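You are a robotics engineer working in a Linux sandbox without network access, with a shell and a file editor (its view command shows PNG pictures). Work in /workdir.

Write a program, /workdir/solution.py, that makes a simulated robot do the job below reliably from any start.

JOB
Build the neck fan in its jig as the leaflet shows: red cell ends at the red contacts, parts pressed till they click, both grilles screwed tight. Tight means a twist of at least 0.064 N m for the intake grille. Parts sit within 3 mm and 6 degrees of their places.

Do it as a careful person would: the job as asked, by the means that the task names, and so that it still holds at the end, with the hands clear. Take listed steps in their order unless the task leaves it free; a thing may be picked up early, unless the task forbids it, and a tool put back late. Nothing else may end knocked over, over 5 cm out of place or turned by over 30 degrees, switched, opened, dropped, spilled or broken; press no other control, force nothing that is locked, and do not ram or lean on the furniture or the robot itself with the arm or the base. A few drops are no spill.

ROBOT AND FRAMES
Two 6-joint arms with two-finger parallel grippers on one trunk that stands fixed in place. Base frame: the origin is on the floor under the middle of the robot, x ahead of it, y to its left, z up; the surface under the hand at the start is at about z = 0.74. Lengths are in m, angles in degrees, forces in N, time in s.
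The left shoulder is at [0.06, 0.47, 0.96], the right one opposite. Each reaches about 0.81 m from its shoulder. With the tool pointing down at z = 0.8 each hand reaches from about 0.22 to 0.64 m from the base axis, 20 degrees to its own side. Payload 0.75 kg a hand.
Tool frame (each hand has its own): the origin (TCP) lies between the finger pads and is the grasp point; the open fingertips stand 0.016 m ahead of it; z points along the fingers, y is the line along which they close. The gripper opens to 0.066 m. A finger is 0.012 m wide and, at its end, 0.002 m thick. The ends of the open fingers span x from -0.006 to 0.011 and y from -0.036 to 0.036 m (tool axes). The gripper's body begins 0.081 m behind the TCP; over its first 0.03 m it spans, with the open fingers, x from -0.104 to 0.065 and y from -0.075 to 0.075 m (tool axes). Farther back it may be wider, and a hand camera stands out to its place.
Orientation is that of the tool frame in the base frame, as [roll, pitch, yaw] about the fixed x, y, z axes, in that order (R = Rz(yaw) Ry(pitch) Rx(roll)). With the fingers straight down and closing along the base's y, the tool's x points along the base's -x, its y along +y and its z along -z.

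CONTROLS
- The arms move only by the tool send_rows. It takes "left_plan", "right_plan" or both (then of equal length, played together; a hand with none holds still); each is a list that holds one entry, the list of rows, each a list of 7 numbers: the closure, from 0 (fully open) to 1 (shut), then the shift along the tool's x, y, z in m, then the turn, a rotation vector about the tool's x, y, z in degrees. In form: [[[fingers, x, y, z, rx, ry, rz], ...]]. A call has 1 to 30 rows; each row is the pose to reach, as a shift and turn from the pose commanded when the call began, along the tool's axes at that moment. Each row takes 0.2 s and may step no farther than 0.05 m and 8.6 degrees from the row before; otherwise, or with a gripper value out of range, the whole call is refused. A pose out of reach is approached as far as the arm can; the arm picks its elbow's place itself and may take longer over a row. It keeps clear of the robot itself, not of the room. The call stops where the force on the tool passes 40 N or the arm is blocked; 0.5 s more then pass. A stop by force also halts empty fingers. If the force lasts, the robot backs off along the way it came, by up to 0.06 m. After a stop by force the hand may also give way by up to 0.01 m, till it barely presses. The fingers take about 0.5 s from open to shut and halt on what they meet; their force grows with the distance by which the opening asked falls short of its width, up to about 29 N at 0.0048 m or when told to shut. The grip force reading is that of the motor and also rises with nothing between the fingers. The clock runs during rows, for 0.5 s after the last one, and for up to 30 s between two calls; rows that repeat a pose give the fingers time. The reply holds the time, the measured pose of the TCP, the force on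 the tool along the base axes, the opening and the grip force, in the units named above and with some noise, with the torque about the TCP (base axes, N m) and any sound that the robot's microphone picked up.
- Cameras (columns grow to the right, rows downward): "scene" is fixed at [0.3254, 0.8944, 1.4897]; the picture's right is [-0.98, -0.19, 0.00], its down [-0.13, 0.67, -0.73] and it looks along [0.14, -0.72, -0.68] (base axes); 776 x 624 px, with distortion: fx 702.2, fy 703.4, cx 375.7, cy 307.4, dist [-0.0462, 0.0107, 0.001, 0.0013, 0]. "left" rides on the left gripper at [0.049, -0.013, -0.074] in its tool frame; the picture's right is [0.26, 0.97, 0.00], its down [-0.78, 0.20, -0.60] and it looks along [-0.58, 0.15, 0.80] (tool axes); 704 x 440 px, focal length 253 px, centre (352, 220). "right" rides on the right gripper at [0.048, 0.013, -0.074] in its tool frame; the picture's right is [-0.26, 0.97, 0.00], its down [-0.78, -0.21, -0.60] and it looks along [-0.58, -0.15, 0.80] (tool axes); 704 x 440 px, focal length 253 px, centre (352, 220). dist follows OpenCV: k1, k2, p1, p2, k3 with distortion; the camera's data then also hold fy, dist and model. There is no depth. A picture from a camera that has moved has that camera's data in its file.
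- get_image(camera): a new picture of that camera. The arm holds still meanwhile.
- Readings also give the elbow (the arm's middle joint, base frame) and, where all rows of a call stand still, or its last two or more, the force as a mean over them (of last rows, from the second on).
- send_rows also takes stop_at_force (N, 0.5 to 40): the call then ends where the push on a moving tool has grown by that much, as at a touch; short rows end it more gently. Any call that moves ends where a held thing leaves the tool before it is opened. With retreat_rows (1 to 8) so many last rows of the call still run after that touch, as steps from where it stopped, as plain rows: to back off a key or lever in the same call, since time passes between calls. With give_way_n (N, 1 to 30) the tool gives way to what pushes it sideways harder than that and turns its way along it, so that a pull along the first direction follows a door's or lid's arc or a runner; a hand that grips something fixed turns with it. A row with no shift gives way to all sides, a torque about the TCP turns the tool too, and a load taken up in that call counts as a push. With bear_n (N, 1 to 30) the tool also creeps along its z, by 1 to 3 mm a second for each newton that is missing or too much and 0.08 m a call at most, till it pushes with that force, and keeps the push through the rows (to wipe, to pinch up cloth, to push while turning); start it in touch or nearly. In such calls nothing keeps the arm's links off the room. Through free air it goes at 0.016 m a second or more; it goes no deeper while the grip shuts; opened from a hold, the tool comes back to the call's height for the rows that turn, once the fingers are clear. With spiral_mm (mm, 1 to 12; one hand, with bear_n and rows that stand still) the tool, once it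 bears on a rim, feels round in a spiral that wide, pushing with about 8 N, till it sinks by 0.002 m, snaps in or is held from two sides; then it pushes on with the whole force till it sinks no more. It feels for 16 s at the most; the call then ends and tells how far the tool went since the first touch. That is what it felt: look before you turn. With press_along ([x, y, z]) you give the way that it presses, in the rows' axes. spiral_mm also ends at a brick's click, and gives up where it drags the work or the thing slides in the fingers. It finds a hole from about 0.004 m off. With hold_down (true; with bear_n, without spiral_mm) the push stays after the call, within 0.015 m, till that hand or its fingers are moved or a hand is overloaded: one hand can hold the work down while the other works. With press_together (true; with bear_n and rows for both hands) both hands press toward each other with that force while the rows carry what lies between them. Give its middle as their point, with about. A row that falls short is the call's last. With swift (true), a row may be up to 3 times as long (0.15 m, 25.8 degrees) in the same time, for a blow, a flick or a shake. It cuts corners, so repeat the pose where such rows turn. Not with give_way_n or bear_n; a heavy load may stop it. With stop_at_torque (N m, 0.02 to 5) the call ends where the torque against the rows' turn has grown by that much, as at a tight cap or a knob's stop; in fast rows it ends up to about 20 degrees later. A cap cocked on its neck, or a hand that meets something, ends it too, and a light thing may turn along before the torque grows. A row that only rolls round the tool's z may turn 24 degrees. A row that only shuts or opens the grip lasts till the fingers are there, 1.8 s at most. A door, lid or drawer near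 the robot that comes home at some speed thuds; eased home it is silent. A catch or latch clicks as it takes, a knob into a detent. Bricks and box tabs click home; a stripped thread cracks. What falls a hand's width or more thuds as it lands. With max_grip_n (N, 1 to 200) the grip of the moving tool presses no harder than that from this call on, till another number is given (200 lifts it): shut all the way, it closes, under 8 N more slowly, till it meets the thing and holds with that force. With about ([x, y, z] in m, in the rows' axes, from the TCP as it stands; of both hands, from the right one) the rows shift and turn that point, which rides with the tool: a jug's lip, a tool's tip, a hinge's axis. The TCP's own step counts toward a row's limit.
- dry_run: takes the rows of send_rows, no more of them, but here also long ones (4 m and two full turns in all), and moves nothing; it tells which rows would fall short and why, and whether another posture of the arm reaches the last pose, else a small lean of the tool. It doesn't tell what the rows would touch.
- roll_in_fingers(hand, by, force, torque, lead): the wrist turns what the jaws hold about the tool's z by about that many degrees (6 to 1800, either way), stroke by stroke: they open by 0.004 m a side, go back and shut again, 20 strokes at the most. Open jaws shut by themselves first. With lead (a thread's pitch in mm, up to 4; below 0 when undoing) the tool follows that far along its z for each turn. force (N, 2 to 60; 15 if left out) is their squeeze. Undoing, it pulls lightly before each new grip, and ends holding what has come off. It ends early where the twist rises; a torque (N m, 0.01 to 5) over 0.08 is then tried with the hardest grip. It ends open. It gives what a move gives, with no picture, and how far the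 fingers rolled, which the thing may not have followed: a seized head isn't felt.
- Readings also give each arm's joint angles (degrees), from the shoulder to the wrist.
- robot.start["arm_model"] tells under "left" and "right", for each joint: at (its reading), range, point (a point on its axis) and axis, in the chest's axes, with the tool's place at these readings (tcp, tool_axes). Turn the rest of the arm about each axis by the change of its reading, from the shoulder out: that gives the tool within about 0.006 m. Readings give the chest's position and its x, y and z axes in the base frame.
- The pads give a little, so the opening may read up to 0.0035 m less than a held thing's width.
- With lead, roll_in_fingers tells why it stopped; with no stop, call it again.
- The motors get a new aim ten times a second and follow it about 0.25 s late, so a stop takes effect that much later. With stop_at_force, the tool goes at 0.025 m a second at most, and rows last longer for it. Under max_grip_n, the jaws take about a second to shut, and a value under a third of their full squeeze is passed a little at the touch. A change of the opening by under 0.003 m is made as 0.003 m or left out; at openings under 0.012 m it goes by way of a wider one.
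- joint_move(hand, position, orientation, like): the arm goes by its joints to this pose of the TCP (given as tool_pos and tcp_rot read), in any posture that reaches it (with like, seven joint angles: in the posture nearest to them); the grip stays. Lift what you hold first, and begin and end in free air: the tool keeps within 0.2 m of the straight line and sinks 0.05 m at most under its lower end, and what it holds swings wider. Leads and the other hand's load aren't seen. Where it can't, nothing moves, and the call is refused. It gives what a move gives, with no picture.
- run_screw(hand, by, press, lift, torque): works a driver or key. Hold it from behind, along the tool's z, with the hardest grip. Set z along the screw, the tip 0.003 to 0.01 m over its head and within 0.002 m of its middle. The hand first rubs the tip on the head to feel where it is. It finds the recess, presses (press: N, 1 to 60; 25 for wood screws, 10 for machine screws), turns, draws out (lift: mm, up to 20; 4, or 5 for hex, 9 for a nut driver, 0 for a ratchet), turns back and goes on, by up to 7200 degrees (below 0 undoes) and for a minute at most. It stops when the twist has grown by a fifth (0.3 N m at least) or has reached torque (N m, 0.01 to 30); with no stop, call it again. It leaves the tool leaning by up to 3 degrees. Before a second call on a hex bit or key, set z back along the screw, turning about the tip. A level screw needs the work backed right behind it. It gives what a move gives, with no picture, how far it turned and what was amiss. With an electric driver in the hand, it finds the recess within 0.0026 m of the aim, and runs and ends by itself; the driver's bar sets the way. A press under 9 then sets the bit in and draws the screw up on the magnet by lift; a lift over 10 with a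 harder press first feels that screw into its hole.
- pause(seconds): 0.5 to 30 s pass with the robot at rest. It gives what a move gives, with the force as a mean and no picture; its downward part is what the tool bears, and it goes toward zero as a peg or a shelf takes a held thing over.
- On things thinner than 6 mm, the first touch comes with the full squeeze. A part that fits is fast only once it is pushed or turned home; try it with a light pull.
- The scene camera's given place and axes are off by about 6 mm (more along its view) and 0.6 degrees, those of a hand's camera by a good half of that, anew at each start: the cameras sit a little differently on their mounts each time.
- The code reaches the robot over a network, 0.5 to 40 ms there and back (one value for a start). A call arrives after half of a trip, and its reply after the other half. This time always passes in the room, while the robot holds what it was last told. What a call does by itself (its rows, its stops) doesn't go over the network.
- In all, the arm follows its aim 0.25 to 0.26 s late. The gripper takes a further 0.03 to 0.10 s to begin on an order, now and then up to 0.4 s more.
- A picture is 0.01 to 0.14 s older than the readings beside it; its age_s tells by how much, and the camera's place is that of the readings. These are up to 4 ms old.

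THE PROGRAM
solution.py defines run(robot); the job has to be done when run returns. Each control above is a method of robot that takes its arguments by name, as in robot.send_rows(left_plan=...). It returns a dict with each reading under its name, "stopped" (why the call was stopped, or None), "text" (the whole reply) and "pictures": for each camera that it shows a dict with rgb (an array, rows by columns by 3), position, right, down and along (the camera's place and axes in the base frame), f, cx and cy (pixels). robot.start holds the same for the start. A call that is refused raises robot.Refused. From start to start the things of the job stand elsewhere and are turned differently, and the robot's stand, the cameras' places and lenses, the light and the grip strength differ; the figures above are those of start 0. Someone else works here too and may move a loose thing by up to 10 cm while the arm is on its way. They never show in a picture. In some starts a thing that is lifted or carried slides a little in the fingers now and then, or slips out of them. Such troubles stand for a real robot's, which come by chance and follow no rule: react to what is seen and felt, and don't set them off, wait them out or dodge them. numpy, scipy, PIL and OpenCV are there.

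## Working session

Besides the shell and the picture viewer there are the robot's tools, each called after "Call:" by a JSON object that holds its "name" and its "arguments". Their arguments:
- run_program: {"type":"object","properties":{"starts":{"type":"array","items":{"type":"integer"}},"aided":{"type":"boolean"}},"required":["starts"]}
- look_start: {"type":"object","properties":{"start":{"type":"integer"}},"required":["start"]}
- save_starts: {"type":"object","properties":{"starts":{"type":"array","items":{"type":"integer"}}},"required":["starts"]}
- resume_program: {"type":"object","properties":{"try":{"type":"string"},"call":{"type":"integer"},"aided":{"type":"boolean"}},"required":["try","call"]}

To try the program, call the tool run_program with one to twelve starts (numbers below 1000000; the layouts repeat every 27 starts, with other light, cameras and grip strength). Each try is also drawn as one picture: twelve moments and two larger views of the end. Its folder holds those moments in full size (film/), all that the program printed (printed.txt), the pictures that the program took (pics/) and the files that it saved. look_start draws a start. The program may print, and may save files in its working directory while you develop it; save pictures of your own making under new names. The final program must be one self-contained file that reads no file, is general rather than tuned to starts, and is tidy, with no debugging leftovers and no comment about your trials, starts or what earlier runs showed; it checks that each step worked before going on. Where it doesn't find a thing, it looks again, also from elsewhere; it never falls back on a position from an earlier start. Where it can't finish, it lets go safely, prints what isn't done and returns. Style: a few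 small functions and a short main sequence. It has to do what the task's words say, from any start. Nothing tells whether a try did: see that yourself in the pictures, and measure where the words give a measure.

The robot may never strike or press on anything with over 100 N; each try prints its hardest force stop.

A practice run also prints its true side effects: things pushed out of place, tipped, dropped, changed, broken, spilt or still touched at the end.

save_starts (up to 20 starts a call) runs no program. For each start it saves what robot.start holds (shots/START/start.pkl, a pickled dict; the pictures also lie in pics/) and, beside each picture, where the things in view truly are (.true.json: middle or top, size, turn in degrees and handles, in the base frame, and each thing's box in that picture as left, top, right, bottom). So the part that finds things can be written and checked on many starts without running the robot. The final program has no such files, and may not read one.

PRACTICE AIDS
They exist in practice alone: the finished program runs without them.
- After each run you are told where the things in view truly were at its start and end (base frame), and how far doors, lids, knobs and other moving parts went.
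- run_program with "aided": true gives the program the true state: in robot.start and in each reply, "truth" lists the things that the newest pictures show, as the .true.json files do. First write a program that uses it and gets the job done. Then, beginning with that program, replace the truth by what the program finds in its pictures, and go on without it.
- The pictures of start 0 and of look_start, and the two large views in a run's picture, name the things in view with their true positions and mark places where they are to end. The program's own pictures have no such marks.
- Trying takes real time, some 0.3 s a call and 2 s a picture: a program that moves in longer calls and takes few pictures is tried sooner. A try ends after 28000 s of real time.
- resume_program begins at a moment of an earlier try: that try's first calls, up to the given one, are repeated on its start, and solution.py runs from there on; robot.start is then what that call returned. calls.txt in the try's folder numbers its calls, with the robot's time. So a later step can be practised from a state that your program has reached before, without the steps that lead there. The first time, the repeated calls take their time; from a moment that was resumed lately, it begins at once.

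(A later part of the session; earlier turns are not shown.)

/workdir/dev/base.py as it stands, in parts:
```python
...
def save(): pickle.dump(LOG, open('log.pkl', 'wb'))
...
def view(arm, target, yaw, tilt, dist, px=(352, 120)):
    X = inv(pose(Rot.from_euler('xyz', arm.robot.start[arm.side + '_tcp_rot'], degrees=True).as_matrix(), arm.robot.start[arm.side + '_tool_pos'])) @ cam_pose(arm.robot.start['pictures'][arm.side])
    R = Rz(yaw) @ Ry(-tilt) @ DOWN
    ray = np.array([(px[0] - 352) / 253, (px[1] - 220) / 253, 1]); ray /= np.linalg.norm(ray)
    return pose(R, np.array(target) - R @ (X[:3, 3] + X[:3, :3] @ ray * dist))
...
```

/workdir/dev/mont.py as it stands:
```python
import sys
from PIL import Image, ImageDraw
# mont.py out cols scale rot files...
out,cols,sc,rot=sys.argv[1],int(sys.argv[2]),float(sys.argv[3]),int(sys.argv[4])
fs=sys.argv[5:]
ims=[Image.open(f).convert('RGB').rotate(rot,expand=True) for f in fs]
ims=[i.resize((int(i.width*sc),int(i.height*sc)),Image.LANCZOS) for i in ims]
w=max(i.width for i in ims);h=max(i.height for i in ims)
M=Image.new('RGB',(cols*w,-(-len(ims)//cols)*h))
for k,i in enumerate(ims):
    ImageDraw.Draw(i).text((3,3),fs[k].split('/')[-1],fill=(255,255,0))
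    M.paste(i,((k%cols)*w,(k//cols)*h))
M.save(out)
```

View /workdir/v/a.png

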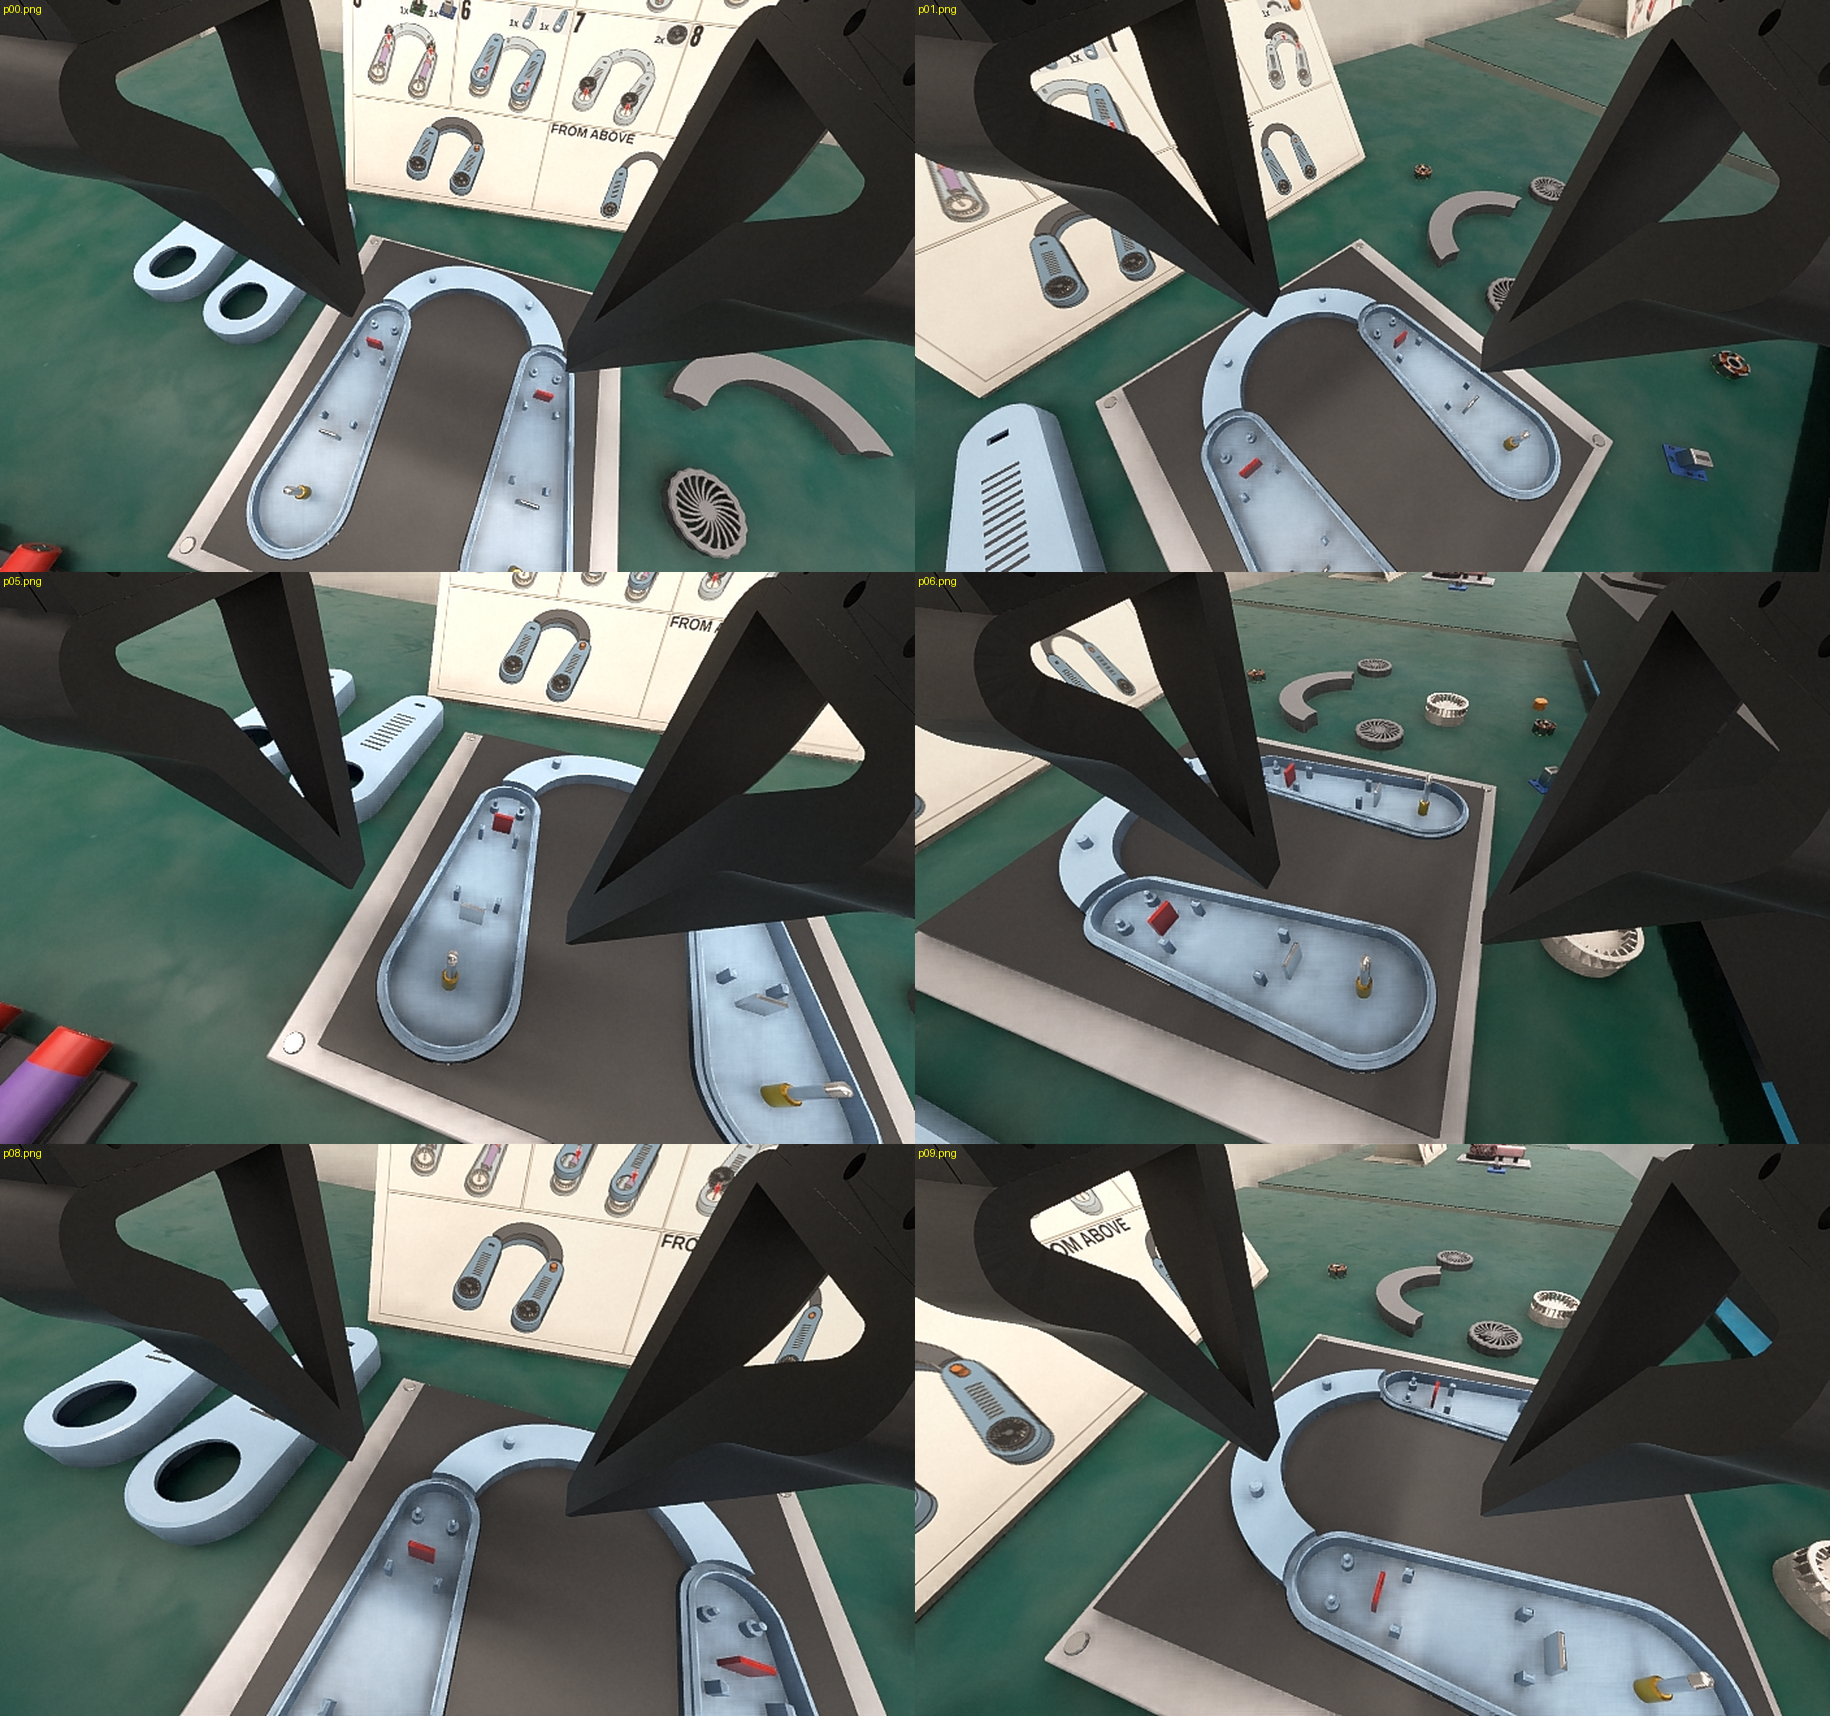

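```bash
cd /workdir; cat > dev/crop.py <<'E'
import sys
from PIL import Image, ImageDraw
# crop.py out cols scale  file:x:y:w:h ...   (rotated by 180 for viewing)
out,cols,sc=sys.argv[1],int(sys.argv[2]),float(sys.argv[3])
ims=[]
for a in sys.argv[4:]:
    f,x,y,w,h=a.split(':'); x,y,w,h=map(int,(x,y,w,h))
    i=Image.open(f).convert('RGB').crop((x-w//2,y-h//2,x+w//2,y+h//2)).rotate(180)
    i=i.resize((int(i.width*sc),int(i.height*sc)),Image.BICUBIC)
    ImageDraw.Draw(i).text((3,3),f.split('/')[-1],fill=(255,255,0)); ims.append(i)
w=max(i.width for i in ims);h=max(i.height for i in ims)
M=Image.new('RGB',(cols*w,-(-len(ims)//cols)*h))
for k,i in enumerate(ims): M.paste(i,((k%cols)*w,(k//cols)*h))
M.save(out)
E
python3 dev/crop.py v/a.png 4 2.5 $(for k in 32 33 34 35 36 37 38 39; do echo v/p$k.png:352:115:170:170; done) v/p26.png:352:115:170:170 v/p27.png:352:115:170:170 v/p01.png:110:85:170:170; python3 dev/mont.py v/b.png 3 0.85 180 v/p20.png v/p21.png v/p23.png v/p29.png v/p30.png v/p31.png v/p40.png v/p41.png v/p28.png
```

```text
(no output)
```

View /workdir/v/a.png

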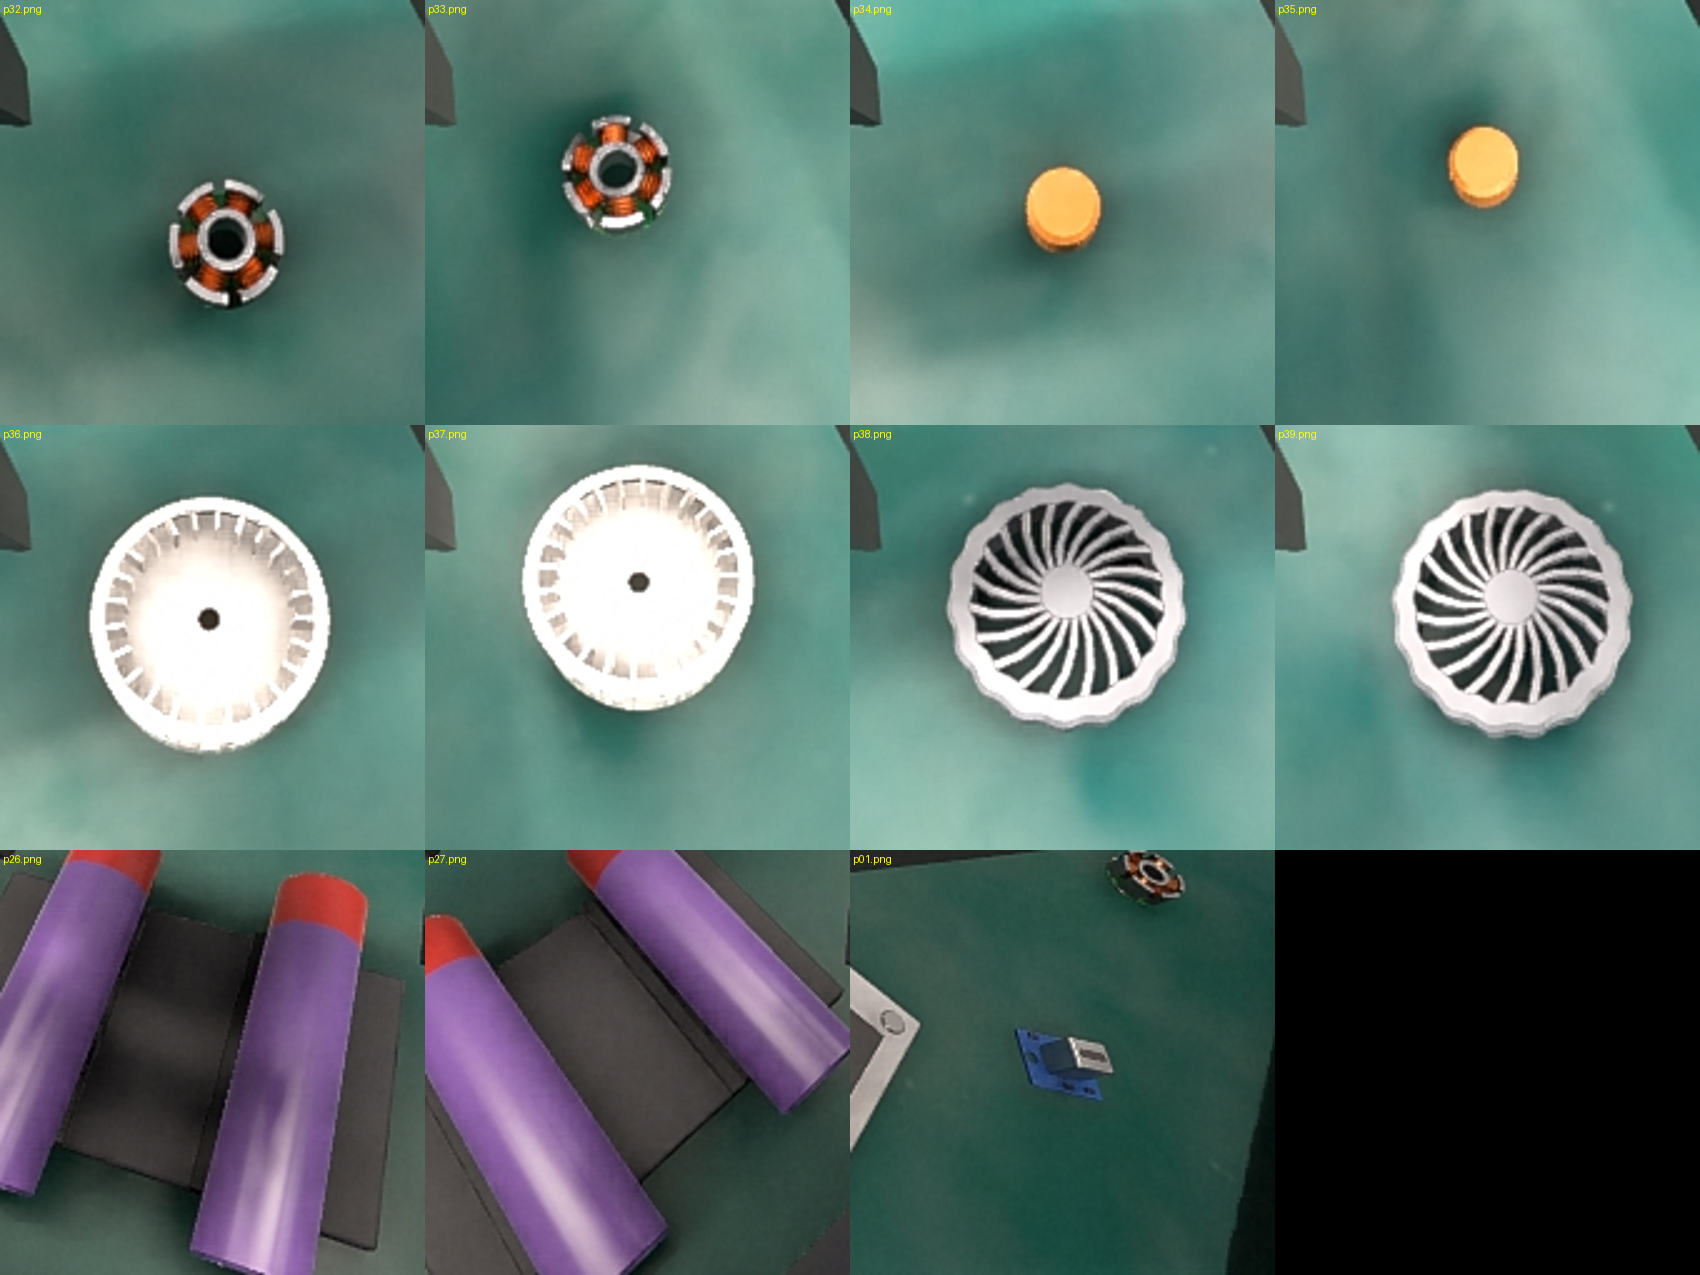

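View /workdir/v/b.png

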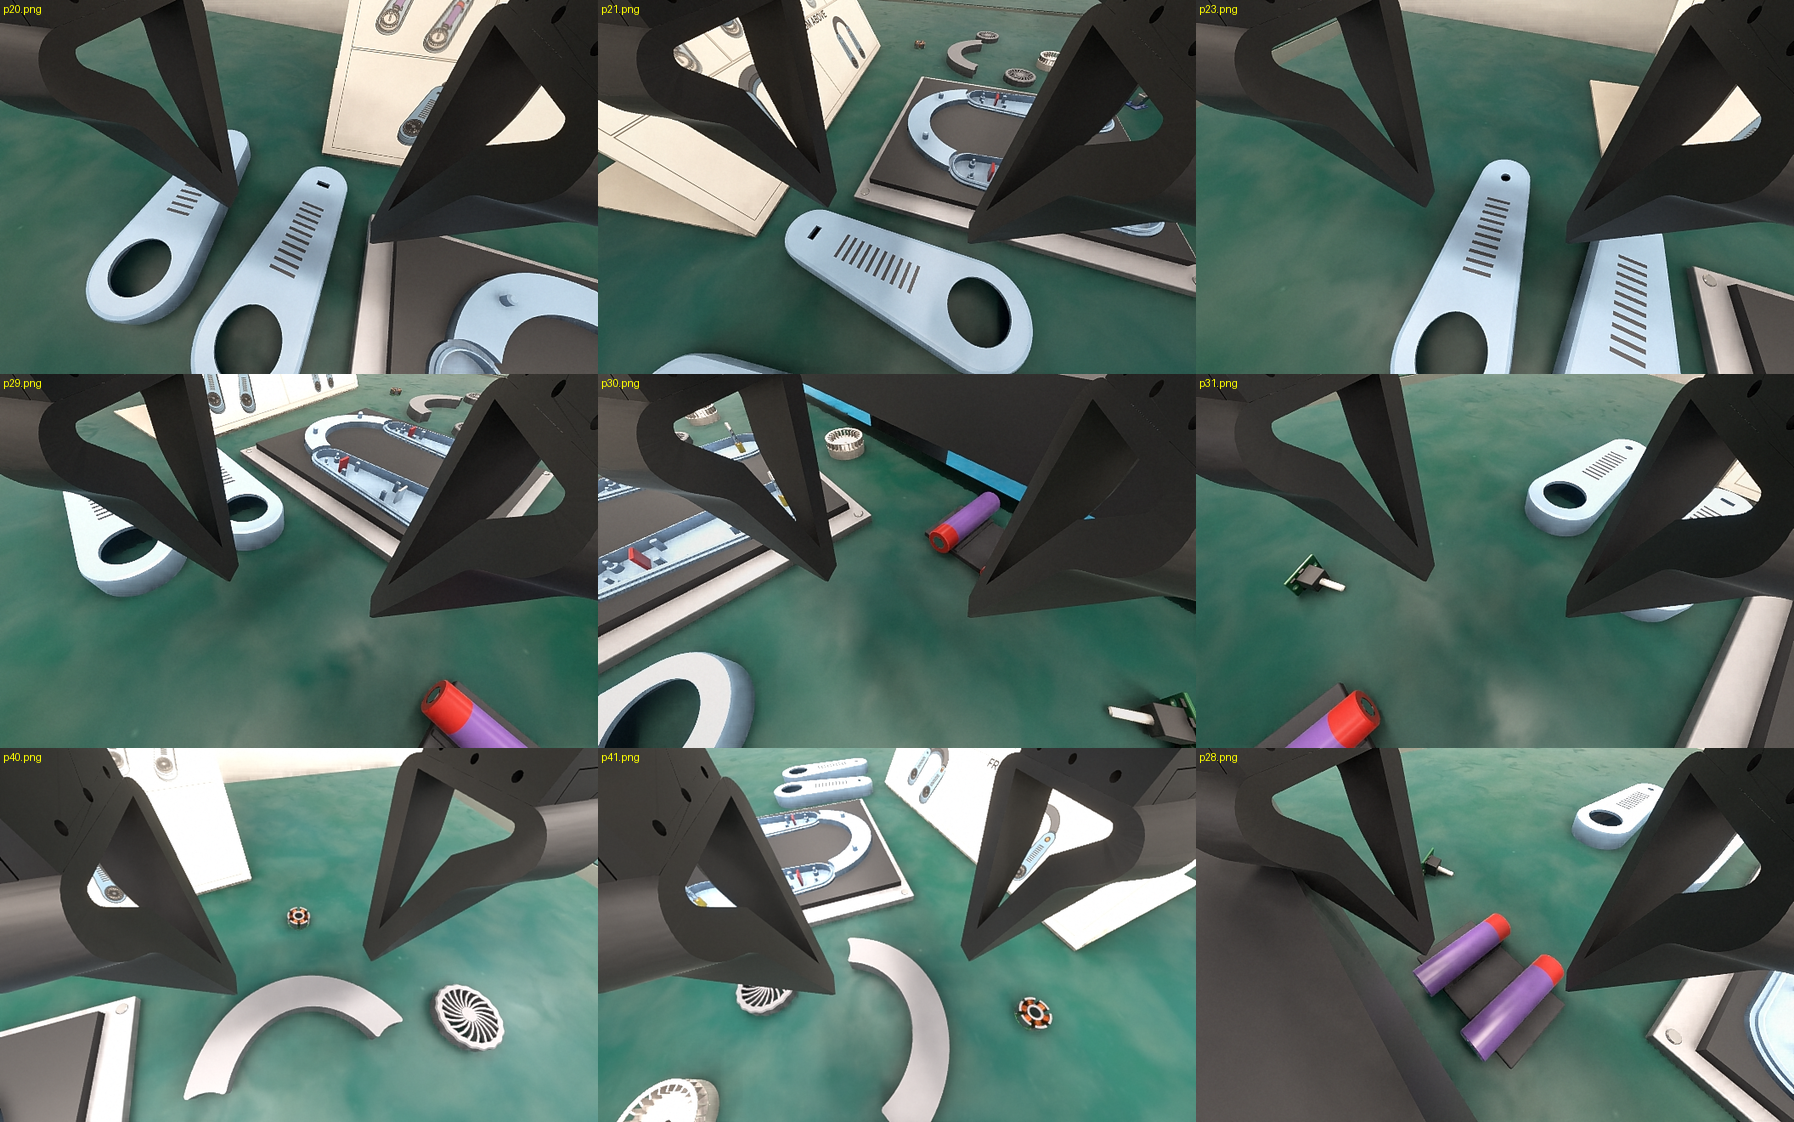

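```bash
cd /workdir; python3 dev/crop.py v/a.png 3 3.6 v/p09.png:370:95:170:170 v/p09.png:130:70:170:170 v/p05.png:90:70:170:170 v/p08.png:130:70:170:170 v/p06.png:370:130:170:170 v/p06.png:530:165:170:170; python3 -c "
import pickle
for s in range(0,30,3):
    st=pickle.load(open(f'shots/{s}/start.pkl','rb'))
    import numpy as np
    from scipy.spatial.transform import Rotation as Rot
    o=[]
    for c in ('left','right'):
        p=st['pictures'][c]; R=Rot.from_euler('xyz',st[c+'_tcp_rot'],degrees=True).as_matrix()
        o+=[p['f'],p['cx'],p['cy'],p['rgb'].shape,np.round(R.T@(p['position']-st[c+'_tool_pos'])*1000,1),np.round(R.T@p['along'],3)]
    print(s,*o)
"
```

```text
0 253.0 352.0 220.0 (440, 704, 3) [ 47.5 -11.9 -74.5] [-0.576  0.153  0.803] 253.0 352.0 220.0 (440, 704, 3) [ 48.5  12.6 -73.2] [-0.577 -0.153  0.803]
3 253.0 352.0 220.0 (440, 704, 3) [ 48.3 -14.2 -74.6] [-0.577  0.151  0.803] 253.0 352.0 220.0 (440, 704, 3) [ 48.7  13.1 -73.1] [-0.576 -0.154  0.803]
6 253.0 352.0 220.0 (440, 704, 3) [ 48.7 -11.2 -74.5] [-0.576  0.153  0.803] 253.0 352.0 220.0 (440, 704, 3) [ 48.4  12.8 -73. ] [-0.577 -0.152  0.803]
9 253.0 352.0 220.0 (440, 704, 3) [ 49.  -11.6 -74.4] [-0.576  0.153  0.803] 253.0 352.0 220.0 (440, 704, 3) [ 48.3  12.5 -73.1] [-0.576 -0.152  0.803]
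12 253.0 352.0 220.0 (440, 704, 3) [ 49.9 -11.9 -74.2] [-0.577  0.153  0.802] 253.0 352.0 220.0 (440, 704, 3) [ 48.1  13.  -73.1] [-0.577 -0.152  0.802]
15 253.0 352.0 220.0 (440, 704, 3) [ 47.  -13.3 -74.7] [-0.576  0.152  0.803] 253.0 352.0 220.0 (440, 704, 3) [ 49.   12.9 -72.9] [-0.576 -0.153  0.803]
18 253.0 352.0 220.0 (440, 704, 3) [ 49.5 -13.7 -74.6] [-0.577  0.152  0.802] 253.0 352.0 220.0 (440, 704, 3) [ 48.6  13.4 -73.2] [-0.576 -0.153  0.803]
21 253.0 352.0 220.0 (440, 704, 3) [ 47.3 -12.3 -74.5] [-0.576  0.153  0.803] 253.0 352.0 220.0 (440, 704, 3) [ 48.7  12.5 -72.9] [-0.576 -0.153  0.803]
24 253.0 352.0 220.0 (440, 704, 3) [ 48.6 -11.5 -74.7] [-0.576  0.154  0.803] 253.0 352.0 220.0 (440, 704, 3) [ 48.2  12.9 -72.9] [-0.577 -0.152  0.803]
27 253.0 352.0 220.0 (440, 704, 3) [ 49.2 -11.3 -74.5] [-0.577  0.153  0.802] 253.0 352.0 220.0 (440, 704, 3) [ 48.2  12.5 -72.9] [-0.577 -0.153  0.802]
```

View /workdir/v/a.png

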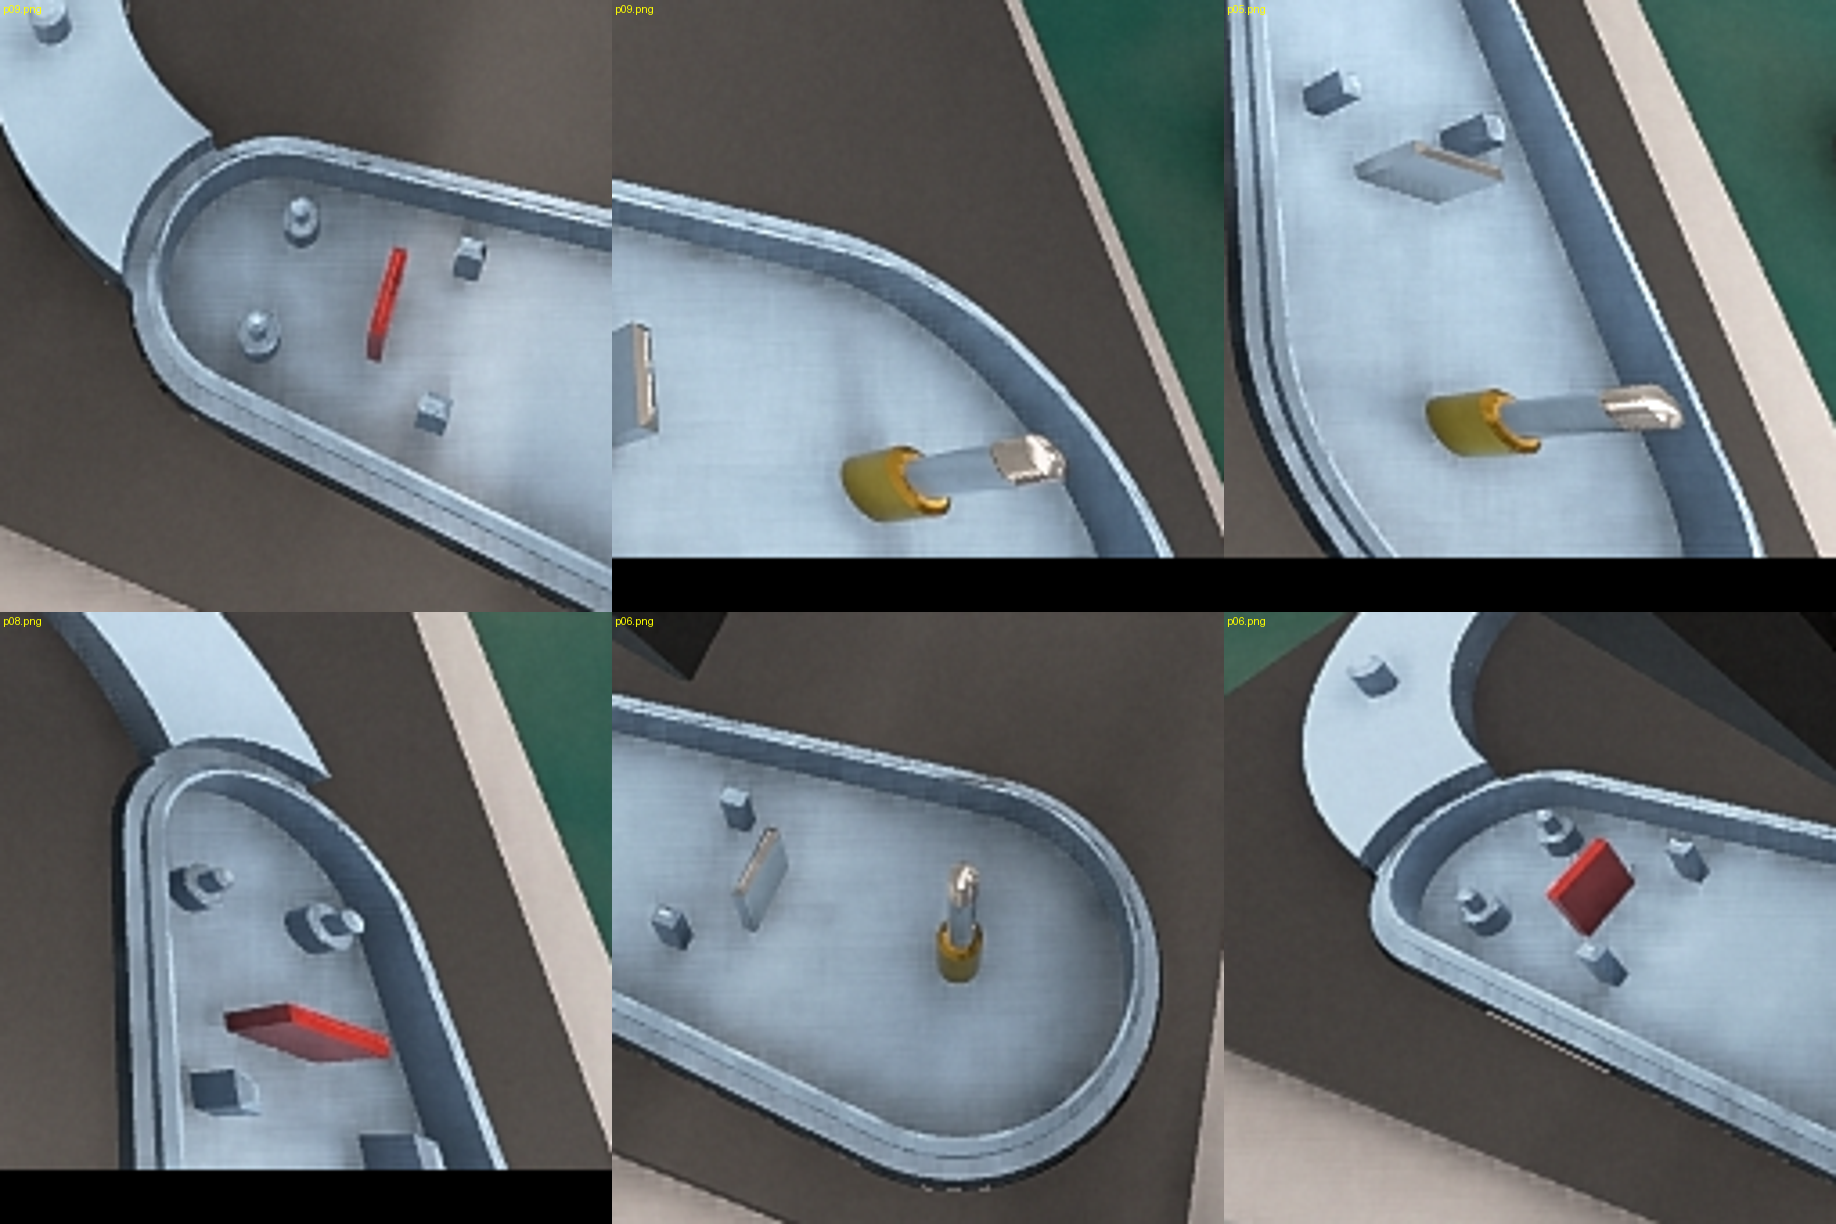

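```bash
cd /workdir; cat > dev/geo.py <<'E'
import numpy as np, cv2
from scipy.spatial.transform import Rotation as Rot
inv, norm = np.linalg.inv, np.linalg.norm
def Rx(a): return Rot.from_euler('x', a, degrees=True).as_matrix()
def Ry(a): return Rot.from_euler('y', a, degrees=True).as_matrix()
def Rz(a): return Rot.from_euler('z', a, degrees=True).as_matrix()
def pose(R=np.eye(3), p=(0, 0, 0)):
    T = np.eye(4); T[:3, :3], T[:3, 3] = R, p
    return T
def shift(x=0, y=0, z=0): return pose(p=(x, y, z))
def apply(T, P): return np.asarray(P) @ T[:3, :3].T + T[:3, 3]
def unit(v): return v / (norm(v, axis=-1, keepdims=True) + 1e-12)
def to_twist(T): return np.r_[T[:3, 3], Rot.from_matrix(T[:3, :3]).as_rotvec(degrees=True)]
def from_twist(v): return pose(Rot.from_rotvec(v[3:], degrees=True).as_matrix(), v[:3])

class Shape:
    """Coloured triangles, and the edges between them that a picture may show."""
    def __init__(self, faces, colours, edges, sides, kinds):
        self.faces, self.colours, self.edges, self.sides, self.kinds = faces, colours, edges, sides, kinds
    def __add__(self, other):
        return Shape(*(np.concatenate(pair) for pair in zip(vars(self).values(), vars(other).values())))
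    def __radd__(self, zero): return self
    def at(self, T):
        return Shape(apply(T, self.faces), self.colours, apply(T, self.edges), self.sides @ T[:3, :3].T, self.kinds)
    def blank(self):
        return Shape(self.faces, self.colours, self.edges[:0], self.sides[:0], self.kinds[:0])

def loft(rings, colour):
    """The skin over a row of closed rings; colour is one for all or one for each band."""
    A = np.asarray(rings, float); B = np.roll(A, -1, 1); m, n = A.shape[:2]
    colour = np.broadcast_to(np.asarray(colour, float).reshape(-1, 1, 3), (m - 1, n, 3))
    normal = unit(np.cross(B[1:] - A[:-1], A[1:] - B[:-1]))
    faces = np.concatenate([np.stack([A[:-1], B[:-1], B[1:]], 2), np.stack([A[:-1], B[1:], A[1:]], 2)]).reshape(-1, 3, 3)
    padded = np.concatenate([-normal[:1], normal, -normal[-1:]])
    edges = np.concatenate([np.stack([A, B], 2), np.stack([A[:-1], A[1:]], 2)]).reshape(-1, 2, 3)
    sides = np.concatenate([np.stack([padded[:-1], padded[1:]], 2), np.stack([np.roll(normal, 1, 1), normal], 2)]).reshape(-1, 2, 3)
    sharp = (sides[:, 0] * sides[:, 1]).sum(1) < 0.75
    sharp[n:(m - 1) * n] |= (colour[1:] != colour[:-1]).any(2).ravel()
    solid = norm(np.cross(faces[:, 1] - faces[:, 0], faces[:, 2] - faces[:, 0]), axis=1) > 1e-6
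    real = norm(edges[:, 1] - edges[:, 0], axis=1) > 1e-6
    return Shape(faces[solid], np.concatenate([colour, colour]).reshape(-1, 3)[solid], edges[real], sides[real], sharp[real])

def ring(xy, z): return np.c_[xy, np.broadcast_to(z, len(xy))]
def arc(r, a0=0, a1=360, n=24, x=0, y=0, end=False):
    a = np.radians(np.linspace(a0, a1, n, endpoint=end))
    return np.c_[x + r * np.cos(a), y + r * np.sin(a)]
def lathe(profile, colour, x=0, y=0, n=24): return loft([ring(arc(r, n=n, x=x, y=y), z) for r, z in profile], colour)
def box(x, y, dx, dy, z0, z1, colour):
    corners = np.array([[1, -1], [1, 1], [-1, 1], [-1, -1]]) * [dx / 2, dy / 2]
    top = ring(corners + [x, y], z1)
    S = loft([ring(corners * 0 + [x, y], z0), ring(corners + [x, y], z0), top, ring(corners * 0 + [x, y], z1)], colour)
    return S

class View:
    def __init__(self, rgb, f, cx, cy):
        self.rgb, self.f, self.c = rgb.astype(np.float32), f, np.array([cx, cy]) - 0.5
        self.size = np.array(rgb.shape[1::-1])
    def project(self, P): return P[..., :2] / P[..., 2:] * self.f + self.c
    def rays(self, uv): return np.concatenate([(uv - self.c) / self.f, np.ones_like(uv[..., :1])], -1)

def cast(scene, rays, ground=(40, 95, 75), up=None):
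    """Depth and shaded colour of what the rays from the origin meet first."""
    A, B, C = scene.faces.transpose(1, 0, 2)
    volume = (A * np.cross(B, C)).sum(1)
    front = np.flatnonzero((volume < 0) & (scene.faces[:, :, 2].max(1) > 0))
    A, B, C, volume = A[front], B[front], C[front], volume[front].astype(np.float32)
    walls = [np.cross(P, Q).T.astype(np.float32) for P, Q in ((A, B), (B, C), (C, A))]
    shade = 0.62 + 0.38 * np.clip(unit(np.cross(B - A, C - A)) @ up, -0.3, 1)
    paint = np.r_[scene.colours[front] * shade[:, None], [ground]]
    depth, face = np.full(len(rays), np.inf), np.full(len(rays), -1)
    for k in range(0, len(rays), 512):
        a, b, c = (rays[k:k + 512].astype(np.float32) @ W for W in walls)
        i, j = np.nonzero(np.maximum(np.maximum(a, b), c) <= 0)
        t = volume[j] / (a[i, j] + b[i, j] + c[i, j] - 1e-12)
        order = np.argsort(-t)
        depth[k + i[order]], face[k + i[order]] = t[order], j[order]
    return depth, paint[face]

def outline(view, shape, T, others, up, count=700, gap=2.0, ground=(40, 95, 75)):
    """Points on the visible edges of the shape: (edge, share), pixels, normals, expected contrast."""
    S = shape.at(T)
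    facing = (S.sides * S.edges[:, :1]).sum(2) < 0
    live = np.flatnonzero(np.where(S.kinds, facing.any(1), facing[:, 0] != facing[:, 1]) & (S.edges[:, :, 2].max(1) > 15))
    length3 = norm(S.edges[live, 1] - S.edges[live, 0], axis=1)
    length = length3 * view.f / np.maximum(norm(S.edges[live].mean(1), axis=1), 30)
    total = np.cumsum(length)
    marks = np.arange(0.5, total[-1], max(gap, total[-1] / count))
    k = np.searchsorted(total, marks)
    edge, share = live[k], (total[k] - marks) / length[k]
    a, b = S.edges[edge, 0], S.edges[edge, 1]
    P = a + (b - a) * share[:, None]
    uv = view.project(P)
    n = unit((view.project(P + 0.01 * unit(b - a)) - uv)[:, ::-1] * [1, -1])
    ok = (P[:, 2] > 15) & (uv > 3).all(1) & (uv < view.size - 4).all(1)
    edge, share, P, uv, n = edge[ok], share[ok], P[ok], uv[ok], n[ok]
    scene = sum([S] + others)
    depth, paint = cast(scene, view.rays(np.r_[uv, uv + n, uv - n]), ground, up)
    depth, paint = depth.reshape(3, -1), paint.reshape(3, -1, 3)
    contrast = paint[1] - paint[2]
    ok = (depth[0] > P[:, 2] - 0.4) & (depth[1:].min(0) > P[:, 2] - 6) & (norm(contrast, axis=1) > 25)
    return edge[ok], share[ok], uv[ok], n[ok], contrast[ok]

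def steps(view, uv, n, contrast, reach):
    """Places and strengths of the colour steps along the normals that go the expected way."""
    s = np.arange(-reach - 1, reach + 1.1, 0.5)
    grid = uv[:, None] + s[None, :, None] * n[:, None]
    side = n[:, None, ::-1] * [1, -1]
    line = sum(cv2.remap(view.rgb, (grid + k * side).astype(np.float32), None, cv2.INTER_LINEAR, borderMode=cv2.BORDER_REPLICATE) for k in (-1, 0, 1)) / 3
    slope = line[:, 3:] - line[:, :-3]
    along = (slope * unit(contrast)[:, None]).sum(2)
    power = along - 0.5 * np.sqrt(np.maximum((slope ** 2).sum(2) - along ** 2, 0))
    a, b, c = power[:, :-2], power[:, 1:-1], power[:, 2:]
    peak = (b >= a) & (b > c) & (b > 6)
    where = s[2:-3] + 0.25 + np.where(peak, 0.25 * (c - a) / (2 * b - a - c + 1e-6), 0)
    strength = np.where(peak, b, 0)
    return where, strength / (strength.max(1, keepdims=True) + 25)

def match(where, strength, at, sigma):
    w = strength ** 2 * np.exp(-0.5 * ((where - at[:, None]) / sigma) ** 2)
    total = w.sum(1) + 1e-9
    return (w * where).sum(1) / total - at, total / (total + 0.06)

def jacobian(view, T, P, n):
    Q = apply(T, P)
    g = np.c_[n, -(n * Q[:, :2]).sum(1) / Q[:, 2]] * view.f / Q[:, 2:] @ T[:3, :3]
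    return np.c_[g, np.radians(np.cross(P, g))]

def fit(view, shape, T0, spread, others=(), up=None, reaches=(8, 3), start=None, count=700, ground=(40, 95, 75)):
    T = T0 if start is None else start
    prior = np.diag(1 / np.square(spread))
    for reach in reaches:
        edge, share, uv, n, contrast = outline(view, shape, T, list(others), T0[:3, 2] if up is None else up, count, ground=ground)
        if len(edge) < 8: return T, 0, prior, None
        P = shape.edges[edge, 0] + (shape.edges[edge, 1] - shape.edges[edge, 0]) * share[:, None]
        where, strength = steps(view, uv, n, contrast, reach)
        trust = np.minimum(norm(contrast, axis=1) / 120, 1)
        for sigma in np.geomspace(reach / 2, max(reach / 8, 0.6), 10):
            at = ((view.project(apply(T, P)) - uv) * n).sum(1)
            miss, w = match(where, strength, at, sigma)
            J = jacobian(view, T, P, n)
            W = J.T * w * trust / sigma ** 2 * min(1, 150 / len(w))
            info = W @ J + prior
            T = T @ from_twist(np.linalg.solve(info, W @ miss - prior @ to_twist(inv(T0) @ T)))
    return T, (w * trust).sum() / trust.sum(), info, dict(edge=edge, share=share, uv=uv + at[:, None] * n, n=n, miss=miss, w=w, trust=trust, P=P)
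E
cat > dev/tools.py <<'E'
import pickle, sys
sys.path.insert(0,'/workdir/dev')
from geo import *
np.set_printoptions(precision=2, suppress=True, linewidth=170)
def load(path):
    out=[]
    for e in pickle.load(open(path,'rb')):
        if e['kind']=='pic':
            p=e['pic']; e['view']=View(p['rgb'],p['f'],p['cx'],p['cy'])
            R=np.c_[p['right'],p['down'],p['along']]; R=Rot.from_matrix(R).as_matrix()
            e['cam']=pose(R,np.array(p['position'])*1000)
            e['T']=e['T'].copy()
            if abs(e['T'][2,3])<5: e['T'][:3,3]*=1000
            out.append(e)
    return out
def draw(view, ds, sc=2, crop=None, rot=True, text=''):
    im=cv2.resize(view.rgb.astype(np.uint8),None,fx=sc,fy=sc,interpolation=cv2.INTER_CUBIC)
    for d in ds:
        if d is None: continue
        for u,w in zip(d['uv'],d['w']):
            cv2.circle(im,tuple(np.round(((u+0.5)*sc-0.5)*16).astype(int)),14,(255,255,0) if w>0.5 else (255,0,255),-1,cv2.LINE_AA,4)
    if crop is not None:
        x,y,w,h=crop; x0=int(np.clip(x-w//2,0,view.size[0]-w)); y0=int(np.clip(y-h//2,0,view.size[1]-h))
        im=im[int(y0*sc):int((y0+h)*sc),int(x0*sc):int((x0+w)*sc)]
    if rot: im=im[::-1,::-1]
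    im=np.ascontiguousarray(im)
    cv2.putText(im,text,(4,14),0,0.5,(255,255,255),1,cv2.LINE_AA)
    return im
def sheet(ims,cols,path='/workdir/v/a.png'):
    h=max(i.shape[0] for i in ims); w=max(i.shape[1] for i in ims)
    M=np.zeros((h*-(-len(ims)//cols),w*cols,3),np.uint8)
    for k,i in enumerate(ims): M[(k//cols)*h:(k//cols)*h+i.shape[0],(k%cols)*w:(k%cols)*w+i.shape[1]]=i
    cv2.imwrite(path,M[:,:,::-1])
def ortho(e,T,z,x0,x1,y0,y1,res):
    # top-down picture of plane z in the frame with T = cam<-frame; x up, y left
    X,Y=np.meshgrid(np.arange(x1,x0,-res),np.arange(y1,y0,-res),indexing='ij')
    uv=e['view'].project(apply(T,np.stack([X,Y,X*0+z],-1)))
    return cv2.remap(e['view'].rgb,uv.astype(np.float32),None,cv2.INTER_CUBIC).clip(0,255).astype(np.uint8)
E
cat > dev/m1.py <<'E'
from tools import *
import time
BLUE,FOAM,PLATE,RED,BRASS=(175,200,225),(75,70,66),(205,190,180),(220,50,45),(170,140,40)
def pod_ring(P,d,z):
    a=np.degrees(np.arccos((P['R']-P['r'])/P['L']))
    return ring(np.r_[arc(P['R']-d,a,360-a,19,end=True),arc(P['r']-d,-a,a,13,x=P['L'],end=True)],z)
def shell(P):
    floor=pod_ring(P,P['d2'],P['zf'])
    pod=loft([pod_ring(P,0,P['foam']-1),pod_ring(P,0,P['z1']),pod_ring(P,P['d1'],P['z1']),pod_ring(P,P['d1'],P['z2']),pod_ring(P,P['d2'],P['z2']),floor,floor*[0,0,1]+[50,0,0]],BLUE)
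    pod+=box(P['rx'],0,P['rt'],P['rw'],P['zf'],P['rz'],RED)
    pod+=lathe([(P['br'],P['zf']),(P['br'],P['bz']),(0,P['bz'])],BRASS,n=12)
    sec=[(P['ro'],P['foam']-1),(P['ro'],P['zb']),(P['ri'],P['zb']),(P['ri'],P['foam']-1)]
    band=loft([[(P['bx']+r*np.cos(a),r*np.sin(a),z) for r,z in sec[::-1]] for a in np.radians(np.linspace(-73,73,25))],BLUE)
    return pod.at(shift(y=P['Y']))+pod.at(shift(y=-P['Y']))+band
def jig(P):
    return box(P['px'],P['py'],P['pdx'],P['pdy'],0,P['pz'],PLATE)+box(P['px'],P['py'],P['fdx'],P['fdy'],P['pz'],P['foam'],FOAM)
P0=dict(R=31,r=20,L=120,Y=66,d1=2.5,d2=4,zf=11,z1=20,z2=23,foam=16,rx=104,rt=2,rw=13,rz=25,br=3.5,bz=20,ro=78,ri=54,zb=24,bx=120,px=83.5,py=0,pdx=275,pdy=240,pz=8,fdx=250,fdy=216)
if __name__=='__main__':
    E=load('/workdir/runs/005_start8/log.pkl')
    W=shift(403-83.5,120,740)
    ims=[]
    for e in E[:6]:
        ims.append(ortho(e,inv(e['cam'])@W,20,-80,250,-150,150,0.6))
    sheet(ims,3)
E
cd dev && python3 m1.py
```

```text
(no output)
```

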